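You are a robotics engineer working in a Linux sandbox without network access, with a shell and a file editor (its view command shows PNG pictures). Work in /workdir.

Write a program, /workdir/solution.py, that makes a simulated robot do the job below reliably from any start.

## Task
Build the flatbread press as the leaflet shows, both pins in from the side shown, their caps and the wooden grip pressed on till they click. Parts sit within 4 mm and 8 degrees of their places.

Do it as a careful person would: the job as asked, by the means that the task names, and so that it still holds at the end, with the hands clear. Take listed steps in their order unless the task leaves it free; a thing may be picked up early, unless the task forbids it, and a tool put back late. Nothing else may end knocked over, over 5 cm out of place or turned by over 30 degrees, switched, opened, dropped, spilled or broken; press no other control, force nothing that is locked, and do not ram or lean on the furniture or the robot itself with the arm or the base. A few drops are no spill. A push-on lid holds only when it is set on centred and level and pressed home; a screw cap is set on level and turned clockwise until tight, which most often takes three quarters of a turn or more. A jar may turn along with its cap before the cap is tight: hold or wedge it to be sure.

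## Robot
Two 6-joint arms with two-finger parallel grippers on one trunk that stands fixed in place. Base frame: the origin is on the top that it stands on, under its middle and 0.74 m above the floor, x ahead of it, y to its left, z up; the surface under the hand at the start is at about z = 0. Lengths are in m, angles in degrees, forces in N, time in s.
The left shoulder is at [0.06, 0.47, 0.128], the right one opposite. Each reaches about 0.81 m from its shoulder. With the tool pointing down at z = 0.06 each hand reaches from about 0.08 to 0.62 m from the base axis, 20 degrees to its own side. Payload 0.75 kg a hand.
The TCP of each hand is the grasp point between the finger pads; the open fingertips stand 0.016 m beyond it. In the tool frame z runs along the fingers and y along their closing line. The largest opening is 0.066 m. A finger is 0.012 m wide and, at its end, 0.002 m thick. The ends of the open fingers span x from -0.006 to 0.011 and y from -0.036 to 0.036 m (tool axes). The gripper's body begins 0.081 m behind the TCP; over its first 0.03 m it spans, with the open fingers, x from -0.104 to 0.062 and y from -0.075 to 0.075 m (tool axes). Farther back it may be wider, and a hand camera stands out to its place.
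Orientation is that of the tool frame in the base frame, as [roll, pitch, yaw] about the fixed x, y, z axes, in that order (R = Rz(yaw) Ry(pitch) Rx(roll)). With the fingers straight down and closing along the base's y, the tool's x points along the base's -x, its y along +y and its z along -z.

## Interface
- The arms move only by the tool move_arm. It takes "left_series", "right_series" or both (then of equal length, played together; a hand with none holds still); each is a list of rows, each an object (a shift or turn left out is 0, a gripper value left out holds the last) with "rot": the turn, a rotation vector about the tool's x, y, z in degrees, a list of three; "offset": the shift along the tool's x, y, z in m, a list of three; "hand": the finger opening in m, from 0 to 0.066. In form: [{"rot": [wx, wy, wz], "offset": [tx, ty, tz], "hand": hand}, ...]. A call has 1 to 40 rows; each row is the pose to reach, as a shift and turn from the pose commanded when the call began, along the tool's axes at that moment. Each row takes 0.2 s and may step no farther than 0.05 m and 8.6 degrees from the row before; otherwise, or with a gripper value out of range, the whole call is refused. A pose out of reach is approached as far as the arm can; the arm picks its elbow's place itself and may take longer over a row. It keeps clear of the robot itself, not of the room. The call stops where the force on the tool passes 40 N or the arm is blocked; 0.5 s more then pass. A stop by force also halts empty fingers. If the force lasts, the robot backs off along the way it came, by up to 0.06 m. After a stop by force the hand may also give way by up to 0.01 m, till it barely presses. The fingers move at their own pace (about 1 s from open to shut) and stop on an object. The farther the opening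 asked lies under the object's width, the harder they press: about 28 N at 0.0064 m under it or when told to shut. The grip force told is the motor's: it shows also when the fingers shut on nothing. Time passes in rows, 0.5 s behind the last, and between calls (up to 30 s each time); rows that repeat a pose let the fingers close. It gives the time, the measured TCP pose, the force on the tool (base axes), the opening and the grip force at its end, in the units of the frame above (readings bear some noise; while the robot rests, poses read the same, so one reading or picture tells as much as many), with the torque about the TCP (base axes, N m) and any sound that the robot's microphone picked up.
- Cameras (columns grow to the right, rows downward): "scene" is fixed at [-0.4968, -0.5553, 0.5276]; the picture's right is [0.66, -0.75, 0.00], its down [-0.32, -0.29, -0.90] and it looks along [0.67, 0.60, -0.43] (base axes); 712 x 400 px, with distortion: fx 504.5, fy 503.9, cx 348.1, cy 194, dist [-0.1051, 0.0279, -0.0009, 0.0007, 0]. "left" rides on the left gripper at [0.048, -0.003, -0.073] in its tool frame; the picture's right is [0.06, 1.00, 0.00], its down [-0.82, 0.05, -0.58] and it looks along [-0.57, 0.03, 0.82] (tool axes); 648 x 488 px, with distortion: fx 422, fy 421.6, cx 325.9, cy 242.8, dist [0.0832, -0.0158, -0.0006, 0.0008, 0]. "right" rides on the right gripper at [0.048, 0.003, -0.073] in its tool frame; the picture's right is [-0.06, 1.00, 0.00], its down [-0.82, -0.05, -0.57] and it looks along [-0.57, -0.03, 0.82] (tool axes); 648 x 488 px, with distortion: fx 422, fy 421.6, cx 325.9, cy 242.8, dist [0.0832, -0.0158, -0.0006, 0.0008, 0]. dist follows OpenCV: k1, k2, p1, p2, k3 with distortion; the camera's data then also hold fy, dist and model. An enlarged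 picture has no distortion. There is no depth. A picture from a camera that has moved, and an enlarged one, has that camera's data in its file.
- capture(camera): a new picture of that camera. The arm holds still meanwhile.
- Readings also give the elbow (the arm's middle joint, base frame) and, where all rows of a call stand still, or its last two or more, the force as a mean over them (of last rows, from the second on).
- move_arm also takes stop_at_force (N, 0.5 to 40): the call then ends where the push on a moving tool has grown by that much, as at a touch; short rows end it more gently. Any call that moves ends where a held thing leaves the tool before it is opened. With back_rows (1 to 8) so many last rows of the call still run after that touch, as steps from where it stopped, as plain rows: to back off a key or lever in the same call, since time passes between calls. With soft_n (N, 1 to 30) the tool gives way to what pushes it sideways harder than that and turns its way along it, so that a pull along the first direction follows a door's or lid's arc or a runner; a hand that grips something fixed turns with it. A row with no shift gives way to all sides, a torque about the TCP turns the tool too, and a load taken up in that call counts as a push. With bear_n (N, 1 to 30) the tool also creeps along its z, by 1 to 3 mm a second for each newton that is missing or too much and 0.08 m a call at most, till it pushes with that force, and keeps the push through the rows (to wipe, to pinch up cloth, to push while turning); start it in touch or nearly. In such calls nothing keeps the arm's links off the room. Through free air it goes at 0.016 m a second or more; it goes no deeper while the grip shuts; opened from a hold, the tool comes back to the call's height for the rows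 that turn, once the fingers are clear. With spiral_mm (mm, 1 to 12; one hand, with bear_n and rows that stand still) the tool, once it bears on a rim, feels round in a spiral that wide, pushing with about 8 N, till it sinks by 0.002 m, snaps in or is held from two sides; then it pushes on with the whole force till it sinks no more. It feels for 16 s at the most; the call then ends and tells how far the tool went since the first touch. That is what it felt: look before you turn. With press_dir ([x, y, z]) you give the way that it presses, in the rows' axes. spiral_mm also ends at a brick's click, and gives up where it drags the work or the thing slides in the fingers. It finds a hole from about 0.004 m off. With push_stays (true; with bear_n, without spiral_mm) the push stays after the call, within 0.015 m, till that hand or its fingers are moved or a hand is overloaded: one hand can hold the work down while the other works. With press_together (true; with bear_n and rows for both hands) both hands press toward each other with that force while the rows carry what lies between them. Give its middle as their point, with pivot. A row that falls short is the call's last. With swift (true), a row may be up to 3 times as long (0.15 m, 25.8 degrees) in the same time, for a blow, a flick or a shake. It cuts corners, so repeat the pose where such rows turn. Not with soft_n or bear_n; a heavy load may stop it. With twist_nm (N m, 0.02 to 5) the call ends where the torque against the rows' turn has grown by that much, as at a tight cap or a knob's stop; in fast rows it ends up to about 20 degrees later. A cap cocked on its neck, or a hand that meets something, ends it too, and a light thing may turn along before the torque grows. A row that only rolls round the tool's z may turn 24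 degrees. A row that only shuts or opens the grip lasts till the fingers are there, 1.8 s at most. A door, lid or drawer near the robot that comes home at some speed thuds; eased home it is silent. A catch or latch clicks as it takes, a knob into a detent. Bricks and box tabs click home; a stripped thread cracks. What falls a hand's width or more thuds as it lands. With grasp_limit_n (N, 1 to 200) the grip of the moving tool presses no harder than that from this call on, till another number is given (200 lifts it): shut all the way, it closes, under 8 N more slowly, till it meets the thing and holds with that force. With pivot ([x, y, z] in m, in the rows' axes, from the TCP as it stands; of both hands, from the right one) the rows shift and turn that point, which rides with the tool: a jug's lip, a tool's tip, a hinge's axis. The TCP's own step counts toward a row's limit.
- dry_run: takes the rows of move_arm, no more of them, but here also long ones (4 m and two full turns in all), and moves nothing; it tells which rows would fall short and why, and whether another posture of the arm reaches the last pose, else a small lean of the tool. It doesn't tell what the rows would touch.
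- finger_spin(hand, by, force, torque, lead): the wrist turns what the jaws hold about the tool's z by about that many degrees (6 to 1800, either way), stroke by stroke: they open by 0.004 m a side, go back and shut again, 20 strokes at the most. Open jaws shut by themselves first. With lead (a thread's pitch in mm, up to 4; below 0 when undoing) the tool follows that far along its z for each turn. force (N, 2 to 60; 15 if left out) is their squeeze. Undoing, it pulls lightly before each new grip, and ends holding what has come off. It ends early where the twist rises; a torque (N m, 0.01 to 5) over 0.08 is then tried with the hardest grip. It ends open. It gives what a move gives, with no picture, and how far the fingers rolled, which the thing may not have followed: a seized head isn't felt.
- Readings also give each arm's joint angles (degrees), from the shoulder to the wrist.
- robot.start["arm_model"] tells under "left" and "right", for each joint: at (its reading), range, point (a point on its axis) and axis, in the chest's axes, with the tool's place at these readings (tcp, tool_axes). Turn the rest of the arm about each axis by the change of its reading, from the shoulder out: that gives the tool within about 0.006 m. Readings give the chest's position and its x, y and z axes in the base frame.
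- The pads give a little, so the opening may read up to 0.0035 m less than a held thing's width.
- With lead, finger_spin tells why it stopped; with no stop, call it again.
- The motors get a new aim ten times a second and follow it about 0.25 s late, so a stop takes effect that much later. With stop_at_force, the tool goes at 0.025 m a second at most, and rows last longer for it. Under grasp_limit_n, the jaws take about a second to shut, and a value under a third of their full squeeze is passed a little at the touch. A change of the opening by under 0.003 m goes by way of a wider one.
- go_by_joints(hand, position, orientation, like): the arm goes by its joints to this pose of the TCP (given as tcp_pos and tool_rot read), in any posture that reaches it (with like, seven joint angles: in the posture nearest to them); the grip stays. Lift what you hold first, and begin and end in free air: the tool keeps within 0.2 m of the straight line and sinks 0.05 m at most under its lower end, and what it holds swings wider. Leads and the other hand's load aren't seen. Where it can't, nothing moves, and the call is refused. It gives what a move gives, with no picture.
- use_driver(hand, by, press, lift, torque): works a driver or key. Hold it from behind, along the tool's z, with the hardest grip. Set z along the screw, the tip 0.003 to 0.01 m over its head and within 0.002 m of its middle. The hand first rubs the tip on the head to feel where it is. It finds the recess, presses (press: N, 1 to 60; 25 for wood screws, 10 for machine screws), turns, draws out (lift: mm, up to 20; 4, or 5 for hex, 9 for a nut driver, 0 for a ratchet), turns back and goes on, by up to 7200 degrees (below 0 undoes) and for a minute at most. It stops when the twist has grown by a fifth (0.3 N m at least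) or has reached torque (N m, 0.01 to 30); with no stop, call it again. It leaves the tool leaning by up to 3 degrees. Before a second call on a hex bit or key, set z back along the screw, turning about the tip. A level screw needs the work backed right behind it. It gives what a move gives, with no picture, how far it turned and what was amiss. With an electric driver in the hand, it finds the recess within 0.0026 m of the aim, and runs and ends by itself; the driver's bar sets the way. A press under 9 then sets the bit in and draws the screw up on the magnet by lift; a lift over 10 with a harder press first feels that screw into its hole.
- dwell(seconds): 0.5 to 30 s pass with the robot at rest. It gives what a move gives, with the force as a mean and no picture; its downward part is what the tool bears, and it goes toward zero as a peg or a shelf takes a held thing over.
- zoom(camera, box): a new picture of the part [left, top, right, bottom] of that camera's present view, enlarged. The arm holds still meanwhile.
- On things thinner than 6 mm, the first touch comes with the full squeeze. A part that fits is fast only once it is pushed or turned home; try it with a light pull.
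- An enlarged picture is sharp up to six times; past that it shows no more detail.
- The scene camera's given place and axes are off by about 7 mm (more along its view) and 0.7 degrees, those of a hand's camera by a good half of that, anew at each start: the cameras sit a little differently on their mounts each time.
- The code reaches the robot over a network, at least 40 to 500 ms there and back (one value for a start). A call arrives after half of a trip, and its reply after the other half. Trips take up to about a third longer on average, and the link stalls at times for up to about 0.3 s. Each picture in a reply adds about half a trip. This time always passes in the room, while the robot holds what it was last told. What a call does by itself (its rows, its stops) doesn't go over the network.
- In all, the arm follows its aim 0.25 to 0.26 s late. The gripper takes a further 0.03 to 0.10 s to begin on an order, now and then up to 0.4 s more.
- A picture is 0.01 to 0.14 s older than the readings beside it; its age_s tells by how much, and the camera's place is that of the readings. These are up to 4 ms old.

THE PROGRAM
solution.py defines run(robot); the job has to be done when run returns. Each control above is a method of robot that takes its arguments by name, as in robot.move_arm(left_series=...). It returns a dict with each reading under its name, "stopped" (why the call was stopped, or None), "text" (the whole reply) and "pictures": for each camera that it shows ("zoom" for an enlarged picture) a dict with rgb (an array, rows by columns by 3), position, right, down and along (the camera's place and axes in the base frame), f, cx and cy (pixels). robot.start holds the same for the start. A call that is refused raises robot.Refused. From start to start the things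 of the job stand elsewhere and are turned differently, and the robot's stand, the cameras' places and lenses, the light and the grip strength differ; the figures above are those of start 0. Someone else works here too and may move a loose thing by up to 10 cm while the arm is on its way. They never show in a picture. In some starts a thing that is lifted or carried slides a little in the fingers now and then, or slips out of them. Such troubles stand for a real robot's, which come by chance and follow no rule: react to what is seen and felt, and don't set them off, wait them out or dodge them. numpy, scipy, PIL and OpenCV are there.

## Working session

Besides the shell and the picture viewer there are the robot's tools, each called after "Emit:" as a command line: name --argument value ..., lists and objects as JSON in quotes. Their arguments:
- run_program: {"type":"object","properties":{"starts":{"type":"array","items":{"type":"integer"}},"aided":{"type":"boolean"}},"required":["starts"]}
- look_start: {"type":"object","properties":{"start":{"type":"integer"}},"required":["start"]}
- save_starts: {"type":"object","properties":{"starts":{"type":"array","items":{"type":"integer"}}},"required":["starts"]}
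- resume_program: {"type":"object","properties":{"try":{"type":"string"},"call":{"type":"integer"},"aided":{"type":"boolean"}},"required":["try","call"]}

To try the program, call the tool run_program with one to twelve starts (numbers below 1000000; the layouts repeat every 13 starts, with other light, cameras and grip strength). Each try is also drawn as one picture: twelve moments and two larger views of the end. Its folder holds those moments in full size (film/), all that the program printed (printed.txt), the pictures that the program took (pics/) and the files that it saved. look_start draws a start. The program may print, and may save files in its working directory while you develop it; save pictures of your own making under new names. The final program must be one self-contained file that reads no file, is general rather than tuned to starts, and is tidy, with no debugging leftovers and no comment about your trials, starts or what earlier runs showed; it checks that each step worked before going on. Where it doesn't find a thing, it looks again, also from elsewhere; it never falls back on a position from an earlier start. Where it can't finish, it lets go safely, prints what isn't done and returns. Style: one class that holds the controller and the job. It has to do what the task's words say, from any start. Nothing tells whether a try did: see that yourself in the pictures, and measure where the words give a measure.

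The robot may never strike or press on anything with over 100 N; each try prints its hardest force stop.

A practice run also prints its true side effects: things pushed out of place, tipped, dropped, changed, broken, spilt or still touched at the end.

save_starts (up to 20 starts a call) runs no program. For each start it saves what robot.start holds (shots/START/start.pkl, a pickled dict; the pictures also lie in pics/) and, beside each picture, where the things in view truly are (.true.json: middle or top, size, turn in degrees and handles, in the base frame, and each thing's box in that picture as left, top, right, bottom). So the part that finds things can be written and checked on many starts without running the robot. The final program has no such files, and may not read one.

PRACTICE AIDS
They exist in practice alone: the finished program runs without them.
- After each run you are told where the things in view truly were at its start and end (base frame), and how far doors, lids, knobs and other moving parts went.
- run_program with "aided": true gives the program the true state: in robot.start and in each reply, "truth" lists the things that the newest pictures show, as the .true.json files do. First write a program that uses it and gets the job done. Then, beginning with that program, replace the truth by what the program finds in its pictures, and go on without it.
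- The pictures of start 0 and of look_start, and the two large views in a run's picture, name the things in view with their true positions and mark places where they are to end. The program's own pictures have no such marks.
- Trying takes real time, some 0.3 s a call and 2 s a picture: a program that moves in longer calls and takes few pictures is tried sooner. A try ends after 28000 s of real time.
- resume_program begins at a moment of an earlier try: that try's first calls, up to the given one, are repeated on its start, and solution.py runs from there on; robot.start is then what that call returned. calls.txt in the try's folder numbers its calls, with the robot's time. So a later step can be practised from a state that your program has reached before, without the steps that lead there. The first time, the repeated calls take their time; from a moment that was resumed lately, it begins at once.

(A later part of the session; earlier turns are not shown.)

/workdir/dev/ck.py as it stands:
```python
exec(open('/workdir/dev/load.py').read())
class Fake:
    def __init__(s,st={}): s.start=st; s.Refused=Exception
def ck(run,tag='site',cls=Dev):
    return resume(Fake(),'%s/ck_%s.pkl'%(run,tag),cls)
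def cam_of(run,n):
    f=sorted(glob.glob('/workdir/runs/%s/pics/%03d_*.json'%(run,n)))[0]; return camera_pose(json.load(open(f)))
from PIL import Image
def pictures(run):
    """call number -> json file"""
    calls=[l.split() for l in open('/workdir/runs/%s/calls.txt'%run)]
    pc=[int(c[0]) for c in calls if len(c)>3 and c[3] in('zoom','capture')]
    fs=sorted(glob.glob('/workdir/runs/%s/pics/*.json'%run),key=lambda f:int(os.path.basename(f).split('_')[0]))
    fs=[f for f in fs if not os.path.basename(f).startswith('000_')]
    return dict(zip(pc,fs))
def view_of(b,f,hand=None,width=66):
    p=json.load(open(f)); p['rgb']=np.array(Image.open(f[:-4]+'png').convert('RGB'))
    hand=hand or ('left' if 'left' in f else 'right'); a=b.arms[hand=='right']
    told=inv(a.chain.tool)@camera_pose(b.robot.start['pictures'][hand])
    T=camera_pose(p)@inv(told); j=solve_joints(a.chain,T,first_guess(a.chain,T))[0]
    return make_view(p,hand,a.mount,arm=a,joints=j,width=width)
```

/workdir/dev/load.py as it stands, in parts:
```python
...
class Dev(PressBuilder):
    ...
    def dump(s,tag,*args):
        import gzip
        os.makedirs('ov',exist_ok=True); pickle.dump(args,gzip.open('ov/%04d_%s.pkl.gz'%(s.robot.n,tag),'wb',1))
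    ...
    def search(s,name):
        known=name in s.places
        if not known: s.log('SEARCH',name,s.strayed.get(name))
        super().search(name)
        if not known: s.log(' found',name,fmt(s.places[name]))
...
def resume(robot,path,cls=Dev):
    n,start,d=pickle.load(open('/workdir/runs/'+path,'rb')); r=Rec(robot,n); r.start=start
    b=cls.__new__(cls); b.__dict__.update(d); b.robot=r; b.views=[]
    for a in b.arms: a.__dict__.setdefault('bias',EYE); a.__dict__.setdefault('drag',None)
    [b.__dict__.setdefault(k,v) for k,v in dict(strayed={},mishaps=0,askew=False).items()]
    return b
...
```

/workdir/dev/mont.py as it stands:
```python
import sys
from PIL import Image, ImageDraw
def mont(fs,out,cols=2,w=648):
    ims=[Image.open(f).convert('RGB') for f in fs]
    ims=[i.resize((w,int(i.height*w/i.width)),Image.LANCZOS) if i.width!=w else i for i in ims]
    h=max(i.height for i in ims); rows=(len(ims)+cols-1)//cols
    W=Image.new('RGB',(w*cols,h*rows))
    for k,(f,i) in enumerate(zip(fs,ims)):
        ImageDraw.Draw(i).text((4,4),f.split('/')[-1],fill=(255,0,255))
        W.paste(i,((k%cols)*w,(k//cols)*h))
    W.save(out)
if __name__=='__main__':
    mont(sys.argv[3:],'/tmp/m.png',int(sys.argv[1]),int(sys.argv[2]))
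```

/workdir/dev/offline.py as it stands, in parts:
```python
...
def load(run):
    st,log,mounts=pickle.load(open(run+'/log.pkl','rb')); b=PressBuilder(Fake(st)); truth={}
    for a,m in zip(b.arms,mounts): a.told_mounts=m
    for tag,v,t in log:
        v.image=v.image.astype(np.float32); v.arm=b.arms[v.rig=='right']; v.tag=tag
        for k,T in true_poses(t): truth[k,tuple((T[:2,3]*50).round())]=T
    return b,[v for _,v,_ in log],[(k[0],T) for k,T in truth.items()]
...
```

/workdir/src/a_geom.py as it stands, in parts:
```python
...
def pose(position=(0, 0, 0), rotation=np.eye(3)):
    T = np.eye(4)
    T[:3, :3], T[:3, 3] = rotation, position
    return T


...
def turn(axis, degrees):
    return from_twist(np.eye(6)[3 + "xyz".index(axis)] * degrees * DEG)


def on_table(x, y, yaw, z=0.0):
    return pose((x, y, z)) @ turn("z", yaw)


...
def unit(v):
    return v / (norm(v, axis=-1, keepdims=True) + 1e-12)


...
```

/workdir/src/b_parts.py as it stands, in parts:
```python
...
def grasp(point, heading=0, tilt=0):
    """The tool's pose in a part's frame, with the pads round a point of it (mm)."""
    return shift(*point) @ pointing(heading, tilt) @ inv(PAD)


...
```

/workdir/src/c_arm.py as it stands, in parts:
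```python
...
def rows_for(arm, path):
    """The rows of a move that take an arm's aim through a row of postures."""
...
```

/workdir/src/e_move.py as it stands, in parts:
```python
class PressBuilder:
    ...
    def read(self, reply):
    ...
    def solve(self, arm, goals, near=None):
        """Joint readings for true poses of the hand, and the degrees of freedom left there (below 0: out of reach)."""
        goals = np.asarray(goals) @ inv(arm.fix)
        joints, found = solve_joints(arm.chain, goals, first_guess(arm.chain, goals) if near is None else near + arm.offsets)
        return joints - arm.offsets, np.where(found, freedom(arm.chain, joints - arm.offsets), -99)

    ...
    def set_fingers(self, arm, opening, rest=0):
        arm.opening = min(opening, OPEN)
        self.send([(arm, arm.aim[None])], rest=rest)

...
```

```bash
cd /workdir; grep -v "   look" runs/036_start38/printed.txt | cut -c1-260 | head -90
```

```text
#36 gauge 12 [0.7 0.5 0.8 0.7 0.8 1.4 0.6 0.3 0.6 0.9 0.7 0.2]
#36 gauge 12 [0.7 0.5 0.8 0.7 0.8 1.4 0.6 0.3 0.6 0.9 0.7 0.2]
#36 survey t=74 cpu=16
#54 leaflet [-110.0 40.0 0.0 | 0.0 0.0 180.0] base [146.6 -4.2 0.0 | 0.0 0.0 85.7] rest [153.8 353.4 16.0 | 0.0 0.0 -89.7] plate [49.4 -262.4 -1.6 | -0.1 0.1 10.4] lever [163.1 238.6 7.0 | 0.1 0.4 -178.7] low cap [247.6 -184.5 8.5 | -0.1 -0.3 62.0] high cap [2
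#54 sites 9 22 cpu=47
#54 drag [146.6 -4.2 0.0 | 0.0 0.0 85.7] [(-1, 20, 0), (1, -30, 0)]
#65 take right base True 40.2 m=0.89 [-95.1 -0.2 55.8 | 179.6 1.3 179.9]
#73  -> True [160.7 -4.9 0.2 | 0.2 0.0 104.7]
#73 drag [160.7 -4.9 0.2 | 0.2 0.0 104.7] [(1, -30, 0), (1, 0, 28)]
#84 take left base True 39.9 m=0.96 [-94.2 -0.4 40.5 | -180.0 -0.7 0.2]
#93 TRUTH base off 17 {'centre': [0.192, 0.021, 0.033], 'size': [0.16, 0.217, 0.066], 'yaw': -15.0, 'tilt': 0, 'foot_top_z': [0.0, 0.066]}
#93 inspect base moved 17 mm 3 deg
#94  -> True [187.9 23.2 -0.1 | 0.2 -0.4 75.8]
#94 == mount plate t=204 cpu=51
#99 grasp plate [49.4 -260.1 -0.1 | 0.3 0.0 10.2] [12.5 0.0 29.0 | 180.0 0.0 180.0]
#109 take right plate True 15.8 m=0.92 [12.6 0.2 28.9 | -179.3 0.2 179.5]
#159 judge plate 0.90(413) [ 0.5 -0.5  0.5] 
#161 state base [188.8 23.1 -2.1 | -0.1 -0.5 75.0] plate [0.5 -0.5 0.5 | 0.2 -0.2 -0.3]
#161 == mount low pin t=279 cpu=56
   #166 dry_run left hand would fall short: row 21, 22, 23, 24 (row 21: the arm would meet the robot's body; short by 0.004 m and 0.0 degrees; no clear posture reache
   #167 dry_run left hand would fall short: row 32 (row 32: the arm would meet the robot's body; short by 0.004 m and 0.0 degrees; no clear posture reaches the last p
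   #168 dry_run left hand would fall short: row 22 (row 22: the arm would meet the robot's body; short by 0.007 m and 0.0 degrees; no clear posture reaches the last p
#169 grasp low pin [185.8 355.1 13.9 | -0.0 0.3 -90.8] [-0.4 2.3 9.3 | -165.9 4.9 -178.8]
#176 take left low pin True 18.5 m=0.92 [0.8 -0.0 9.4 | -165.9 -4.9 -179.7]
#230 judge plate 0.94(288) [ 1.  -0.6  0.2] low pin 0.93(322) [-2.4 -1.  -1.1] 
#232 state base [187.5 23.8 -3.1 | 0.0 -0.8 75.8] plate [1.0 -0.6 0.2 | -0.1 -0.1 -0.6] low pin [-2.4 -1.0 -1.1 | -0.0 0.5 -0.5]
#232 == mount low cap t=355 cpu=61
#235 grasp low cap [249.3 -184.9 9.9 | -0.1 -0.2 61.6] [-1.1 0.0 11.6 | 180.0 20.0 180.0]
#250 take right low cap True 18.6 m=0.99 [4.7 -0.0 11.7 | 179.9 -19.3 -179.8]
#291 press [-7.3 -1.2 -1.9]
   #292 move_arm heard: snap
#298 judge low pin 1.00(76) [-0.4  0.8  0.7] low cap 0.93(215) [-0.5 -0.7 -0.2] 
#302 state base [190.1 23.1 -3.5 | 0.6 0.3 74.3] low pin [-0.4 0.8 0.7 | -0.0 -0.2 0.9] low cap [-0.1 -1.3 0.4 | 31.1 -0.2 1.4]
#302 == mount lever t=456 cpu=71
#308 grasp lever [163.7 239.0 6.6 | 0.1 0.5 -178.4] [100.5 0.0 12.0 | 180.0 0.0 -0.0]
#320 take left lever True 15.8 m=1.00 [-100.0 -0.2 13.2 | 179.6 0.2 0.1]
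#363 judge low cap 0.00(0) [-0.  0.  0.] lever 0.90(159) [-0.3 -0.2 -0.1] swing 1.8
#365 state base [188.6 23.7 -1.1 | 0.1 0.4 75.7] low cap [-0.0 0.0 -0.0 | -0.0 0.0 0.0] lever [-0.3 -0.2 -0.1 | 0.1 -0.0 0.6]
#365 == mount high pin t=535 cpu=79
   #371 dry_run left hand would fall short: row 12, 13, 14, 15, 16, 17, 18, 19, 20, 21, 22, 23, 24, 25, 26, 27, 28, 29, 30, 31, 32, 33, 34, 35, 36, 37, 38, 39 (row 12
   #372 dry_run left hand would fall short: row 6, 7, 8, 9, 10, 11, 12, 13, 14, 15, 16, 17, 18, 19, 20, 21, 22, 23, 24, 25 (row 6: the arm would meet the robot's body
   #373 dry_run left hand would fall short: row 12, 13, 14, 15, 16, 17, 18, 19, 20, 21, 22, 23, 24 (row 12: the arm would meet the robot's body; short by 0.004 m and 
   #374 dry_run left hand would fall short: row 14, 15, 16, 17, 18, 19, 20, 21, 22, 23, 24, 25, 26, 27, 28, 29, 30, 31, 32, 33, 34, 35, 36, 37, 38, 39, 40 (row 14: th
   #375 dry_run left hand would fall short: row 13, 14, 15, 16, 17, 18, 19, 20, 21, 22, 23, 24, 25, 26, 27, 28, 29, 30, 31, 32, 33, 34 (row 13: the arm would meet the
   #376 dry_run left hand would fall short: row 18, 19, 20, 21, 22, 23, 24, 25, 26, 27, 28, 29, 30, 31, 32, 33, 34, 35, 36, 37, 38, 39 (row 18: the arm would meet the
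   #377 dry_run left hand would fall short: row 31, 32, 33, 34, 35 (row 31: the arm would meet the robot's body; short by 0.005 m and 0.0 degrees; no clear posture re
#377 grasp high pin [122.3 355.3 14.2 | -0.0 -0.1 -90.9] None
   #378 dry_run left hand would fall short: row 12, 13, 14, 15, 16, 17, 18, 19, 20, 21, 22, 23, 24 (row 12: the arm would meet the robot's body; short by 0.004 m and 
   #379 dry_run left hand would fall short: row 17, 18, 19, 20, 21, 22, 23, 24, 25, 26, 27, 28, 29, 30, 31, 32, 33, 34, 35, 36, 37, 38, 39, 40 (row 17: the arm would 
   #380 dry_run left hand would fall short: row 31, 32, 33, 34, 35 (row 31: the arm would meet the robot's body; short by 0.005 m and 0.0 degrees; no clear posture re
   #381 dry_run left hand would fall short: row 17, 18, 19, 20, 21, 22, 23, 24, 25, 26, 27, 28, 29, 30, 31, 32, 33, 34, 35, 36, 37, 38, 39, 40 (row 17: the arm would 
   #382 dry_run left hand would fall short: row 23, 24, 25, 26, 27, 28, 29, 30, 31, 32, 33, 34, 35, 36, 37, 38, 39, 40 (row 23: the arm would meet the robot's body; s
   #383 dry_run left hand would fall short: row 24, 25, 26, 27, 28, 29, 30, 31, 32, 33, 34, 35, 36, 37, 38, 39, 40 (row 24: the arm would meet the robot's body; short
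   #384 dry_run left hand would fall short: row 13, 14, 15, 16, 17, 18, 19, 20, 21, 22, 23, 24, 25, 26, 27, 28, 29, 30, 31, 32, 33, 34, 35, 36, 37, 38, 39, 40 (row 13
#385 grasp high pin [122.3 355.3 14.2 | -0.0 -0.1 -90.9] [3.7 1.8 7.3 | -165.1 -19.4 175.0]
   #393 stopped: stopped in row 2 (left hand): the force on the tool passed its limit at 52 N (the readings are from after the stop); the commanded pose is now the measured one
#394 take left high pin False 32.7 m=0.83 
   #400 dry_run left hand would fall short: row 30, 31, 32, 33, 34, 35, 36, 37, 38, 39, 40 (row 30: the arm would meet the robot's body; short by 0.004 m and 2.0 degr
   #401 dry_run left hand would fall short: row 16, 17, 18, 19, 20, 21, 22, 23, 24 (row 16: the arm would meet the robot's body; short by 0.003 m and 0.0 degrees; no 
   #402 dry_run left hand would fall short: row 35, 36, 37, 38, 39, 40 (row 35: the arm would meet the robot's body; short by 0.006 m and 0.0 degrees; no clear postur
   #403 dry_run left hand would fall short: row 35, 36, 37 (row 35: the arm would meet the robot's body; short by 0.005 m and 0.0 degrees; no clear posture reaches th
   #404 dry_run left hand would fall short: row 40 (row 40: the arm would meet the robot's body; short by 0.014 m and 0.0 degrees; no clear posture reaches the last p
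#404 grasp high pin [122.2 354.9 12.7 | -0.0 0.1 -90.7] None
   #405 dry_run left hand would fall short: row 16, 17, 18, 19, 20, 21, 22, 23, 24 (row 16: the arm would meet the robot's body; short by 0.003 m and 0.0 degrees; no 
   #406 dry_run left hand would fall short: row 35, 36, 37 (row 35: the arm would meet the robot's body; short by 0.005 m and 0.0 degrees; no clear posture reaches th
   #407 dry_run left hand would fall short: row 17, 18, 19, 20, 21, 22, 23, 24, 25, 26, 27, 28, 29, 30, 31, 32, 33, 34, 35, 36, 37, 38, 39, 40 (row 17: the arm would 
   #408 dry_run left hand would fall short: row 40 (row 40: the arm would meet the robot's body; short by 0.014 m and 0.0 degrees; no clear posture reaches the last p
   #409 dry_run left hand would fall short: row 17, 18, 19, 20, 21, 22, 23, 24, 25, 26, 27, 28, 29, 30, 31, 32, 33, 34, 35, 36, 37, 38, 39, 40 (row 17: the arm would 
#409 grasp high pin [122.2 354.9 12.7 | -0.0 0.1 -90.7] None
Trouble: the high pin lies where it can't be taken.
#409 LET GO [None, None]
#413 review
#417 judge low cap 0.00(0) [-0. -0.  0.] lever 0.88(74) [-0.2  0.7 -0. ] swing 0.7
#419 judge low cap 0.87(158) [ 1.3  0.3 -0.3] lever 0.92(186) [0.1 1.5 0.1] swing -0.9
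#421 == mount high pin t=585 cpu=83
   #426 dry_run left hand would fall short: row 31, 32, 33, 34, 35, 36, 37, 38, 39, 40 (row 31: the arm would meet the robot's body; short by 0.006 m and 2.0 degrees;
   #427 dry_run left hand would fall short: row 17, 18, 19, 20, 21, 22, 23, 24 (row 17: the arm would meet the robot's body; short by 0.006 m and 0.0 degrees; no clea
   #428 dry_run left hand would fall short: row 36, 37, 38, 39, 40 (row 36: the arm would meet the robot's body; short by 0.008 m and 0.0 degrees; no clear posture re
   #429 dry_run left hand would fall short: row 35, 36, 37 (row 35: the arm would meet the robot's body; short by 0.004 m and 0.0 degrees; no clear posture reaches th
#429 grasp high pin [122.5 354.8 12.3 | -0.0 0.2 -90.7] None
   #430 dry_run left hand would fall short: row 17, 18, 19, 20, 21, 22, 23, 24 (row 17: the arm would meet the robot's body; short by 0.006 m and 0.0 degrees; no clea
   #431 dry_run left hand would fall short: row 35, 36, 37 (row 35: the arm would meet the robot's body; short by 0.004 m and 0.0 degrees; no clear posture reaches th
   #432 dry_run left hand would fall short: row 16, 17, 18, 19, 20, 21, 22, 23, 24, 25, 26, 27, 28, 29, 30, 31, 32, 33, 34, 35, 36, 37, 38, 39, 40 (row 16: the arm wo
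   #433 dry_run left hand would fall short: row 21, 22, 23, 24, 25, 26, 27, 28, 29, 30, 31, 32, 33, 34, 35, 36, 37, 38, 39, 40 (row 21: the arm would meet the robot's
#433 grasp high pin [122.5 354.8 12.3 | -0.0 0.2 -90.7] None
Trouble: the high pin lies where it can't be taken.
#433 LET GO [None, None]
#437 review
#441 judge low cap 0.00(0) [-0. -0.  0.] lever 0.89(80) [-0.3  0.6 -0. ] swing 0.7
#443 judge low cap 0.88(160) [ 1.4  0.3 -0.3] lever 0.92(186) [0.2 1.4 0.1] swing -0.7
```

View /workdir/runs/036_start38/film.png

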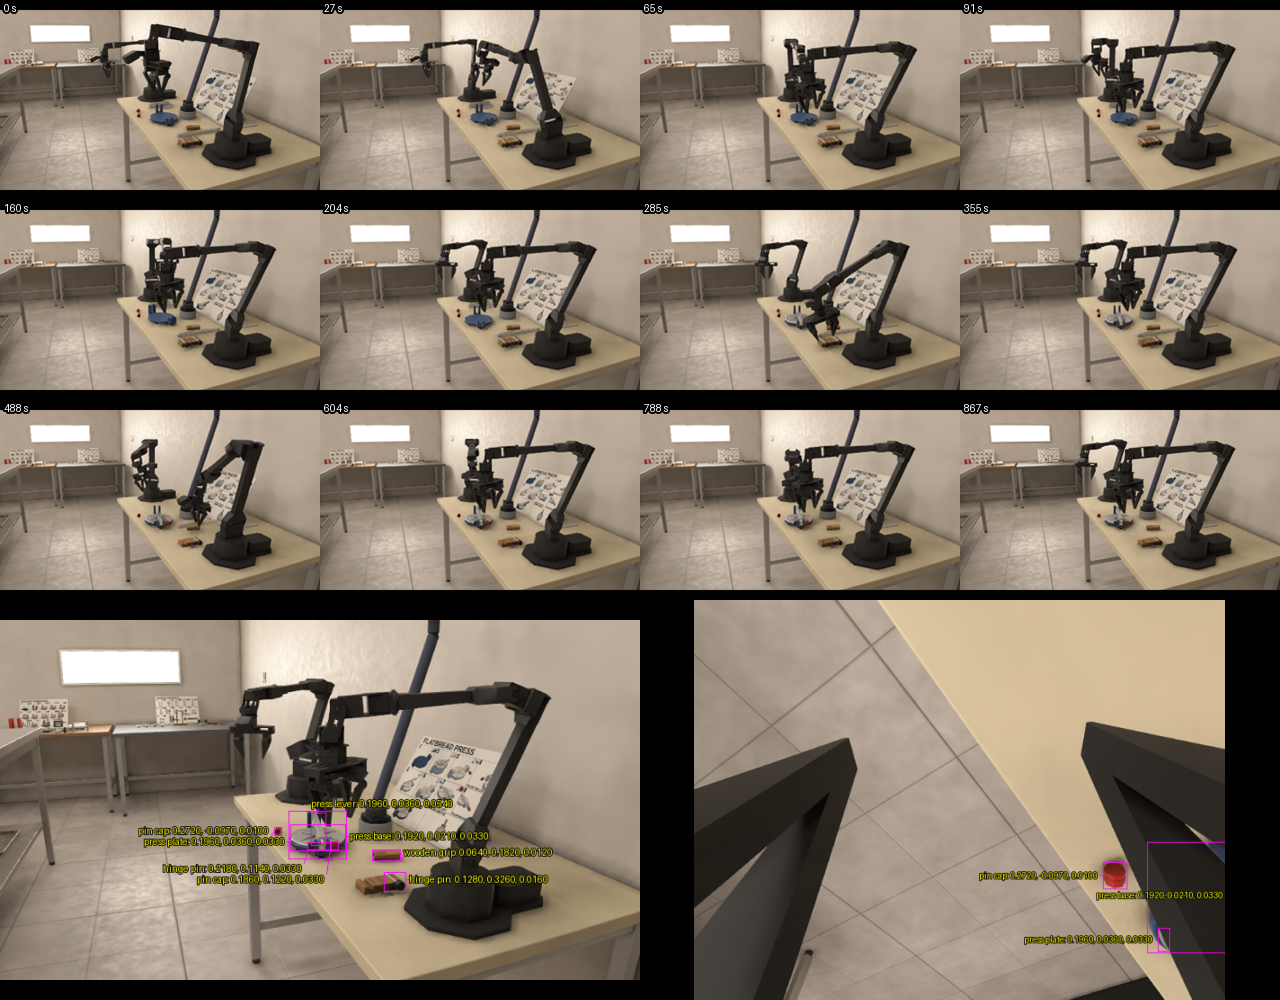

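```bash
cd /workdir; sed -n 383,396p runs/036_start38/calls.txt | cut -c1-250; ls runs/036_start38/ov | sed -n '/^03[6-9]/p'; python3 - <<'EOF'
exec(open('/workdir/dev/ck.py').read())
b=ck('036_start38','high_pin')
for a in b.arms: print(a.hand,a.chain.points.round(3).tolist(),(a.offsets/DEG).round(1),fmt(a.fix),(a.chain.limits/DEG).round())
W=pickle.load(open('/workdir/dev/worlds.pkl','rb'))
for s in range(13):
    P=W[s][0]; print(s,[ (P[k][:2,3]*1000).round().tolist() for k in('low pin','high pin')])
EOF
python3 dev/mont.py 2 640 runs/036_start38/ov/0370* runs/036_start38/ov/039* runs/036_start38/ov/038*
```

```text
383 543.0 s dry_run
384 543.1 s dry_run
385 543.3 s dry_run
386 543.5 s dry_run
387 545.2 s move_arm
388 546.5 s move_arm
389 546.7 s zoom
390 548.4 s move_arm
391 550.3 s move_arm
392 551.7 s move_arm
393 552.6 s move_arm
394 553.9 s move_arm
395 554.1 s dry_run
396 554.4 s dry_run
0363_watch.jpg
0370_high_pin.jpg
0389_high_pin.jpg
0399_high_pin.jpg
left [[0.06, 0.47, 0.08], [0.06, 0.47, 0.128], [0.064, 0.469, 0.434], [0.255, 0.416, 0.464], [0.35, 0.389, 0.479], [0.348, 0.39, 0.375]] [-0.5 -0.7  0.5  0.1  1.5  3.1] [-0.6 0.5 1.3 | 0.1 -0.1 -0.1] [[-175. -104.    2. -175. -105. -175.]
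 [ 175.   70.  178.  175.  126.  175.]]
right [[0.06, -0.47, 0.08], [0.06, -0.47, 0.128], [0.1, -0.47, 0.431], [0.299, -0.469, 0.411], [0.399, -0.469, 0.402], [0.396, -0.469, 0.297]] [ 0.2 -0.  -0.5  0.7 -0.1 -0. ] [0.3 -0.2 -1.2 | -0.2 -0.1 -0.0] [[-175. -104.    2. -175. -105. -175.]
 [ 175.   70.  178.  175.  126.  175.]]
0 [[58.0, -303.0], [122.0, -303.0]]
1 [[292.0, 353.0], [228.0, 353.0]]
2 [[242.0, 353.0], [178.0, 353.0]]
3 [[58.0, -303.0], [122.0, -303.0]]
4 [[58.0, -303.0], [122.0, -303.0]]
5 [[58.0, -303.0], [122.0, -303.0]]
6 [[242.0, 403.0], [178.0, 403.0]]
7 [[58.0, -303.0], [122.0, -303.0]]
8 [[242.0, 353.0], [178.0, 353.0]]
9 [[58.0, -303.0], [122.0, -303.0]]
10 [[242.0, 303.0], [178.0, 303.0]]
11 [[192.0, 353.0], [128.0, 353.0]]
12 [[192.0, 353.0], [128.0, 353.0]]
```

View /tmp/m.png

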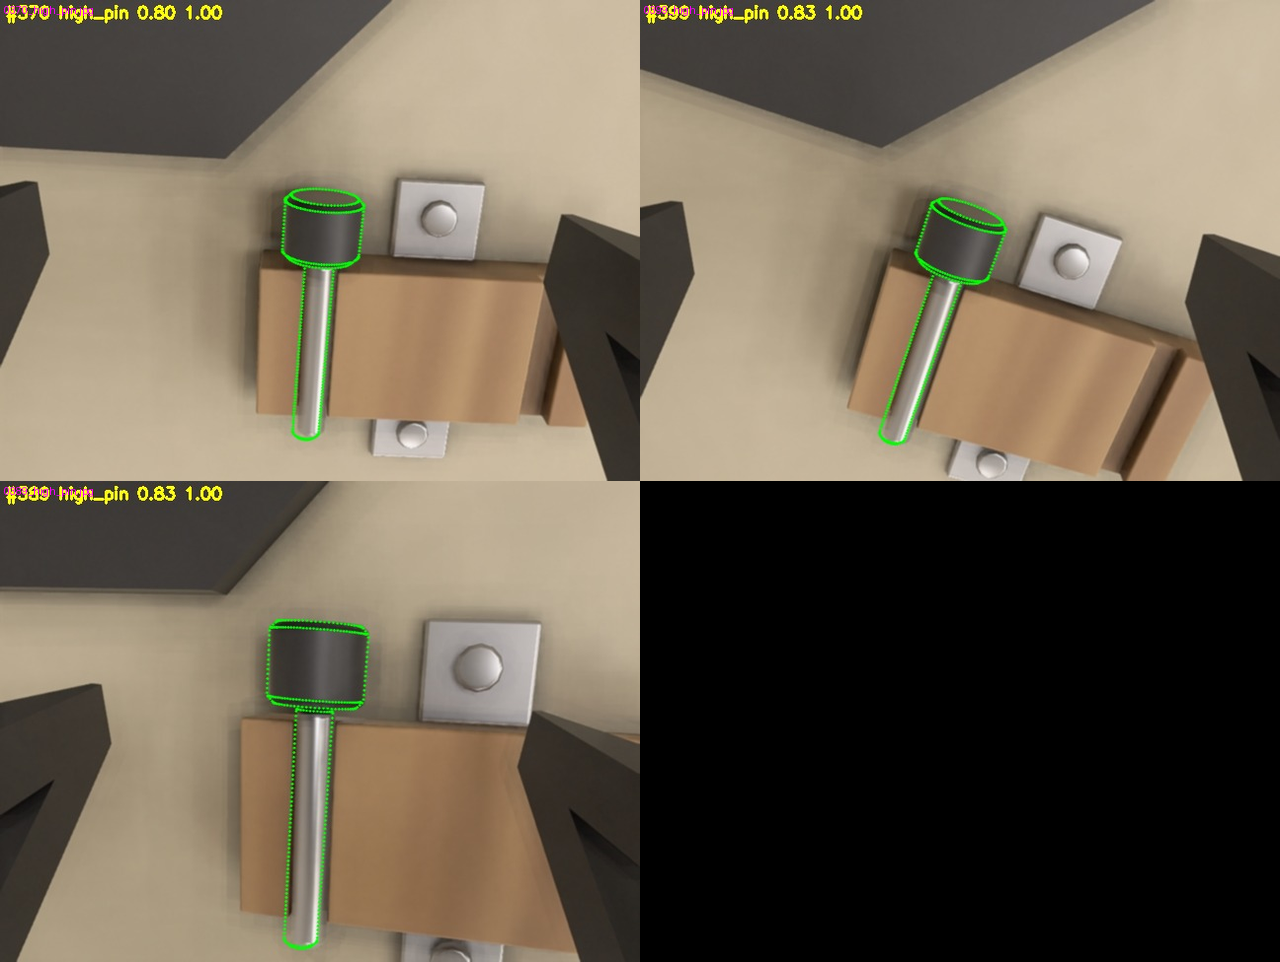

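```bash
cd /workdir; cat > solution.py <<'EOF'
exec(open('/workdir/dev/load.py').read())
def run(robot):
    b=resume(robot,'036_start38/ck_high_pin.pkl'); b.read(robot.start); arm=b.arms[0]
    foot=arm.chain.points[0]; out=[]; shown=0
    for spot in ((0.128,0.353),(0.178,0.403)):
        d=unit(np.r_[np.subtract(spot,foot[:2]),0])
        for heading in (0,180):
            for tilt in ((10,0,-15,-30,-45) if heading==0 else (-10,0,15,30,45)):
                row=[]
                for spin in (0,15,30,45):
                    G=turn('x',spin)@grasp((-3,0,-0.7),heading,tilt)
                    backs=np.arange(64,-30,-3)
                    goals=np.array([pose(d*k*MM)@on_table(*spot,-90,0.016)@G for k in backs])
                    j0,f0=b.solve(arm,goals[0]); path=[j0]
                    for T in goals[1:]: path.append(b.solve(arm,T,path[-1])[0])
                    lead=np.linspace(arm.aim,j0,9)[1:-1]
                    try: text=robot.dry_run(**rows_for(arm,np.vstack([lead,path])))['text']
                    except robot.Refused as e: row.append('ref'); continue
                    m=re.search(r'fall short: row (\d+)',text)
                    if m and shown<2: print(text); shown+=1
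                    k=int(m.group(1))-1-len(lead) if m else len(backs)
                    why=re.search(r'\(row \d+: ([^;]*)',text)
                    row.append('%4s%s'%(-backs[min(k,len(backs)-1)] if k>=0 else 'lead','' if not why or 'body' in why.group(1) else '*'))
                    out.append((spot,heading,tilt,spin,k,np.array(path),text))
                print(spot,heading,'%4d'%tilt,*row,flush=True)
    pickle.dump(out,open('map.pkl','wb'))
EOF
```

```text
(no output)
```

Emit:
resume_program --try "036_start38" --call 365

```text
start 38: the program ran to its end; ended at 552 s after 80 calls; force stops 0; side effects: none; picture: runs/037_start38/film.png
truly, at the start (base frame, m): press base middle [0.15, -0.006, 0.033], turned -5.0 degrees; press plate middle [0.067, -0.26, 0.013], turned -80.0 degrees; press lever middle [0.056, 0.235, 0.008], turned 91.0 degrees; hinge pin middle [0.192, 0.326, 0.016], turned 180.0 degrees; hinge pin middle [0.128, 0.326, 0.016], turned 180.0 degrees; wooden grip middle [0.064, 0.182, 0.012], turned 76.0 degrees; pin cap middle [0.272, -0.097, 0.01], turned 159.0 degrees; pin cap middle [0.249, -0.188, 0.01], turned 152.0 degrees
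truly, at the end (base frame, m): press base middle [0.192, 0.021, 0.033], turned -15.0 degrees; press plate middle [0.196, 0.036, 0.033], turned -15.0 degrees; press lever middle [0.196, 0.036, 0.054], turned -15.0 degrees; hinge pin middle [0.218, 0.114, 0.033], turned 76.0 degrees; hinge pin middle [0.128, 0.326, 0.016], turned 180.0 degrees; wooden grip middle [0.064, 0.182, 0.012], turned 76.0 degrees; pin cap middle [0.272, -0.097, 0.01], turned 159.0 degrees; pin cap middle [0.186, 0.122, 0.033], turned -104.0 degrees
left hand would fall short: row 25, 26, 27, 28, 29, 30, 31, 32, 33, 34, 35, 36, 37, 38, 39 (row 25: the arm would meet the robot's body; short by 0.004 m and 0.0 degrees; no clear posture reaches the last pose from here)
left hand would fall short: row 21, 22, 23, 24, 25, 26, 27, 28, 29, 30, 31, 32, 33, 34, 35, 36, 37, 38, 39 (row 21: the arm would meet the robot's body; short by 0.005 m and 0.0 degrees; no clear posture reaches the last pose from here)
(0.128, 0.353) 0   10  -13  -25  -55  -58
(0.128, 0.353) 0    0   -1   -7  -28  -43
(0.128, 0.353) 0  -15   17   11   -4  -22
(0.128, 0.353) 0  -30   29   26   23    8
(0.128, 0.353) 0  -45   29   29   29   29
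(0.128, 0.353) 180  -10  -19  -52 lead* lead
(0.128, 0.353) 180    0   -7  -61*  -55 lead
(0.128, 0.353) 180   15   14  -64*   -4  -19
(0.128, 0.353) 180   30   29  -64*   20   20
(0.128, 0.353) 180   45   29  -64*   29   29
(0.178, 0.403) 0   10  -22  -64  -64 lead
(0.178, 0.403) 0    0  -19  -58  -64  -64
(0.178, 0.403) 0  -15  -13  -34  -37  -61
(0.178, 0.403) 0  -30   -1  -10  -19  -37
(0.178, 0.403) 0  -45    8    5    2   -4
(0.178, 0.403) 180  -10  -22  -64 lead lead
(0.178, 0.403) 180    0  -19  -64 lead lead
(0.178, 0.403) 180   15  -13  -40  -64* lead
(0.178, 0.403) 180   30   -4  -13  -64* lead*
(0.178, 0.403) 180   45    8  -43*  -64*   -1
```

```bash
cd /workdir; sed -i 's/for spin in (0,15,30,45)/for spin in (0,-12,-24,-36)/; s/    foot=arm.chain.points\[0\]; out=\[\]; shown=0/    print(robot.start["text"][:900]); print(fmt(b.tool(arm)),arm.joints\/DEG); v=robot.capture(camera="left"); b.rise(arm,60); b.park(arm); foot=arm.chain.points[0]; out=[]; shown=2/; s/for heading in (0,180)/for heading in (0,)/; s/(10,0,-15,-30,-45)/(10,0,-8,-15,-22,-30)/' solution.py; cat solution.py | head -8
```

```text
exec(open('/workdir/dev/load.py').read())
def run(robot):
    b=resume(robot,'036_start38/ck_high_pin.pkl'); b.read(robot.start); arm=b.arms[0]
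    print(robot.start["text"][:900]); print(fmt(b.tool(arm)),arm.joints/DEG); v=robot.capture(camera="left"); b.rise(arm,60); b.park(arm); foot=arm.chain.points[0]; out=[]; shown=2
    for spot in ((0.128,0.353),(0.178,0.403)):
        d=unit(np.r_[np.subtract(spot,foot[:2]),0])
        for heading in (0,):
            for tilt in ((10,0,-8,-15,-22,-30) if heading==0 else (-10,0,15,30,45)):
```

Emit:
resume_program --try "036_start38" --call 393

```text
start 38: the program ran to its end; ended at 567 s after 53 calls; force stops 2, the hardest at 68 N; side effects: none; picture: runs/038_start38/film.png
truly, at the start (base frame, m): press base middle [0.15, -0.006, 0.033], turned -5.0 degrees; press plate middle [0.067, -0.26, 0.013], turned -80.0 degrees; press lever middle [0.056, 0.235, 0.008], turned 91.0 degrees; hinge pin middle [0.192, 0.326, 0.016], turned 180.0 degrees; hinge pin middle [0.128, 0.326, 0.016], turned 180.0 degrees; wooden grip middle [0.064, 0.182, 0.012], turned 76.0 degrees; pin cap middle [0.272, -0.097, 0.01], turned 159.0 degrees; pin cap middle [0.249, -0.188, 0.01], turned 152.0 degrees
truly, at the end (base frame, m): press base middle [0.192, 0.021, 0.033], turned -15.0 degrees; press plate middle [0.196, 0.036, 0.033], turned -15.0 degrees; press lever middle [0.196, 0.036, 0.054], turned -15.0 degrees; hinge pin middle [0.218, 0.114, 0.033], turned 76.0 degrees; hinge pin middle [0.128, 0.326, 0.016], turned 180.0 degrees; wooden grip middle [0.064, 0.182, 0.012], turned 76.0 degrees; pin cap middle [0.272, -0.097, 0.01], turned 159.0 degrees; pin cap middle [0.186, 0.122, 0.033], turned -104.0 degrees
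t: 552.6
left_tcp_pos: [0.1283, 0.343, 0.0259]
left_tool_rot: [-165.6, -17.2, 80.6]
left_contact_force: [-0.6, -0.1, 3.7]
left_moment: [-0.12, -0.23, -0.06]
left_grip_width: 0.0335
left_grip_force: 0.1
left_joint angles: [60.6, -7.7, 0.0, 145.6, 0.9, 64.4, -37.3]
left_elbow: [0.07, 0.4522, 0.4345]
right_tcp_pos: [0.2767, -0.3717, 0.1963]
right_tool_rot: [179.8, 0.1, -119.8]
right_contact_force: [0.2, 0.8, 0.0]
right_moment: [0.07, -0.09, 0.02]
right_grip_width: 0.0657
right_grip_force: 0.0
right_joint angles: [24.2, -22.5, 0.0, 118.7, 0.2, 84.0, -36.1]
right_elbow: [0.0031, -0.4945, 0.4278]
left joints allow a turn about the tool's z of: [130.0, -210.0]
chest position: [-0.0, -0.0001, 0.1279]
chest axes: [[1.0, 0.0, 0.0], [0.0, 1.0, 0.0001], [0.0, -0.0001, 1.0]]
stops so far: 1, the hardest at 52 N
stopped in row 2 (left hand): the force on the tool passed its limit at 52 N (the readings
[125.4 349.5 26.8 | -165.6 -18.9 84.1] [ 60.588  -7.753 145.636   0.907  64.438 -37.28 ]
   #645 stopped: stopped in row 2 (left hand): the force on the tool passed its limit at 68 N (the readings are from after the stop); the commanded pose is now the measured one
(0.128, 0.353) 0   10  -13  -16  -10   -4
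(0.128, 0.353) 0    0   -4   -1    2    8
(0.128, 0.353) 0   -8    5   11   14   14
(0.128, 0.353) 0  -15   11   17   20   20
(0.128, 0.353) 0  -22   17   23   23   20
(0.128, 0.353) 0  -30   26   29   23   20
(0.178, 0.403) 0   10  -37  -25  -10   -1
(0.178, 0.403) 0    0  -34  -19   -7    2
(0.178, 0.403) 0   -8  -28  -16   -4    2
(0.178, 0.403) 0  -15  -25  -13   -1    2
(0.178, 0.403) 0  -22  -19   -7   -1    2
(0.178, 0.403) 0  -30  -13   -1    2    2
```

```bash
cd /workdir; cat > solution.py <<'EOF'
exec(open('/workdir/dev/load.py').read())
def run(robot):
    b=resume(robot,'036_start38/ck_high_pin.pkl'); b.read(robot.start); arm=b.arms[0]
    for a in b.arms: a.aim=a.joints
    b.set_fingers(arm,31,rest=4)
    foot=arm.chain.points[0]; out=[]
    for spot in ((0.128,0.353),(0.178,0.403)):
        d=unit(np.r_[np.subtract(spot,foot[:2]),0])
        for heading,tilt,pads in ((0,0,(-3,0,-0.7)),(0,-15,(-6,0,0)),(90,0,(0,0,10.3)),(-90,0,(0,0,10.3))):
                row=[]
                for spin in (0,-12,-24,-36):
                    G=turn('x',spin)@grasp(pads,heading,tilt)
                    backs=np.arange(45,-49,-3)
                    goals=np.array([pose(d*k*MM)@on_table(*spot,-90,0.016)@G for k in backs])
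                    j0,f0=b.solve(arm,goals[0]); path=[j0]
                    for T in goals[1:]: path.append(b.solve(arm,T,path[-1])[0])
                    gate=np.r_[j0[0],np.array([-20,115,0,85])*DEG,j0[5]]
                    lead=np.vstack([np.linspace(arm.aim,gate,6)[1:],np.linspace(gate,j0,4)[1:-1]])
                    try: text=robot.dry_run(**rows_for(arm,np.vstack([lead,path])))['text']
                    except robot.Refused as e: row.append('ref'); continue
                    m=re.search(r'fall short: row (\d+)',text)
                    k=int(m.group(1))-1-len(lead) if m else len(backs)
                    why=re.search(r'\(row \d+: ([^;]*)',text)
                    row.append('%4s%s(%.0f)'%(-backs[min(k,len(backs)-1)] if k>=0 else 'lead','' if not why or 'body' in why.group(1) else '*',j0[5]/DEG))
                    out.append((spot,heading,tilt,spin,k,np.array(path),text))
                print(spot,heading,'%4d'%tilt,*row,flush=True)
    pickle.dump(out,open('map.pkl','wb'))
EOF
```

```text
(no output)
```

Emit:
resume_program --try "036_start38" --call 365

```text
start 38: the program ran to its end; ended at 544 s after 33 calls; force stops 0; side effects: none; picture: runs/039_start38/film.png
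truly, at the start (base frame, m): press base middle [0.15, -0.006, 0.033], turned -5.0 degrees; press plate middle [0.067, -0.26, 0.013], turned -80.0 degrees; press lever middle [0.056, 0.235, 0.008], turned 91.0 degrees; hinge pin middle [0.192, 0.326, 0.016], turned 180.0 degrees; hinge pin middle [0.128, 0.326, 0.016], turned 180.0 degrees; wooden grip middle [0.064, 0.182, 0.012], turned 76.0 degrees; pin cap middle [0.272, -0.097, 0.01], turned 159.0 degrees; pin cap middle [0.249, -0.188, 0.01], turned 152.0 degrees
truly, at the end (base frame, m): press base middle [0.192, 0.021, 0.033], turned -15.0 degrees; press plate middle [0.196, 0.036, 0.033], turned -15.0 degrees; press lever middle [0.196, 0.036, 0.054], turned -15.0 degrees; hinge pin middle [0.218, 0.114, 0.033], turned 76.0 degrees; hinge pin middle [0.128, 0.326, 0.016], turned 180.0 degrees; wooden grip middle [0.064, 0.182, 0.012], turned 76.0 degrees; pin cap middle [0.272, -0.097, 0.01], turned 159.0 degrees; pin cap middle [0.186, 0.122, 0.033], turned -104.0 degrees
(0.128, 0.353) 0    0   -3(-33)   -3(-51)    0(-63)    6(-71)
(0.128, 0.353) 0  -15   15(-22)   12(-38)   15(-51)   18(-61)
(0.128, 0.353) 90    0  -12(56)   -6(38)    0(27)    9(20)
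(0.128, 0.353) -90    0  -15(-123)   -9(-141)   -3(-152)    6(-160)
(0.178, 0.403) 0    0  -21(-63)   -6(-73)    6(-78)   12(-82)
(0.178, 0.403) 0  -15  -15(-42)   -3(-56)    9(-65)   12(-72)
(0.178, 0.403) 90    0    0(26)   18(17)   27(12)   30(8)
(0.178, 0.403) -90    0   -6(-154)   12(-163)   24(-168)   30(-172)
```

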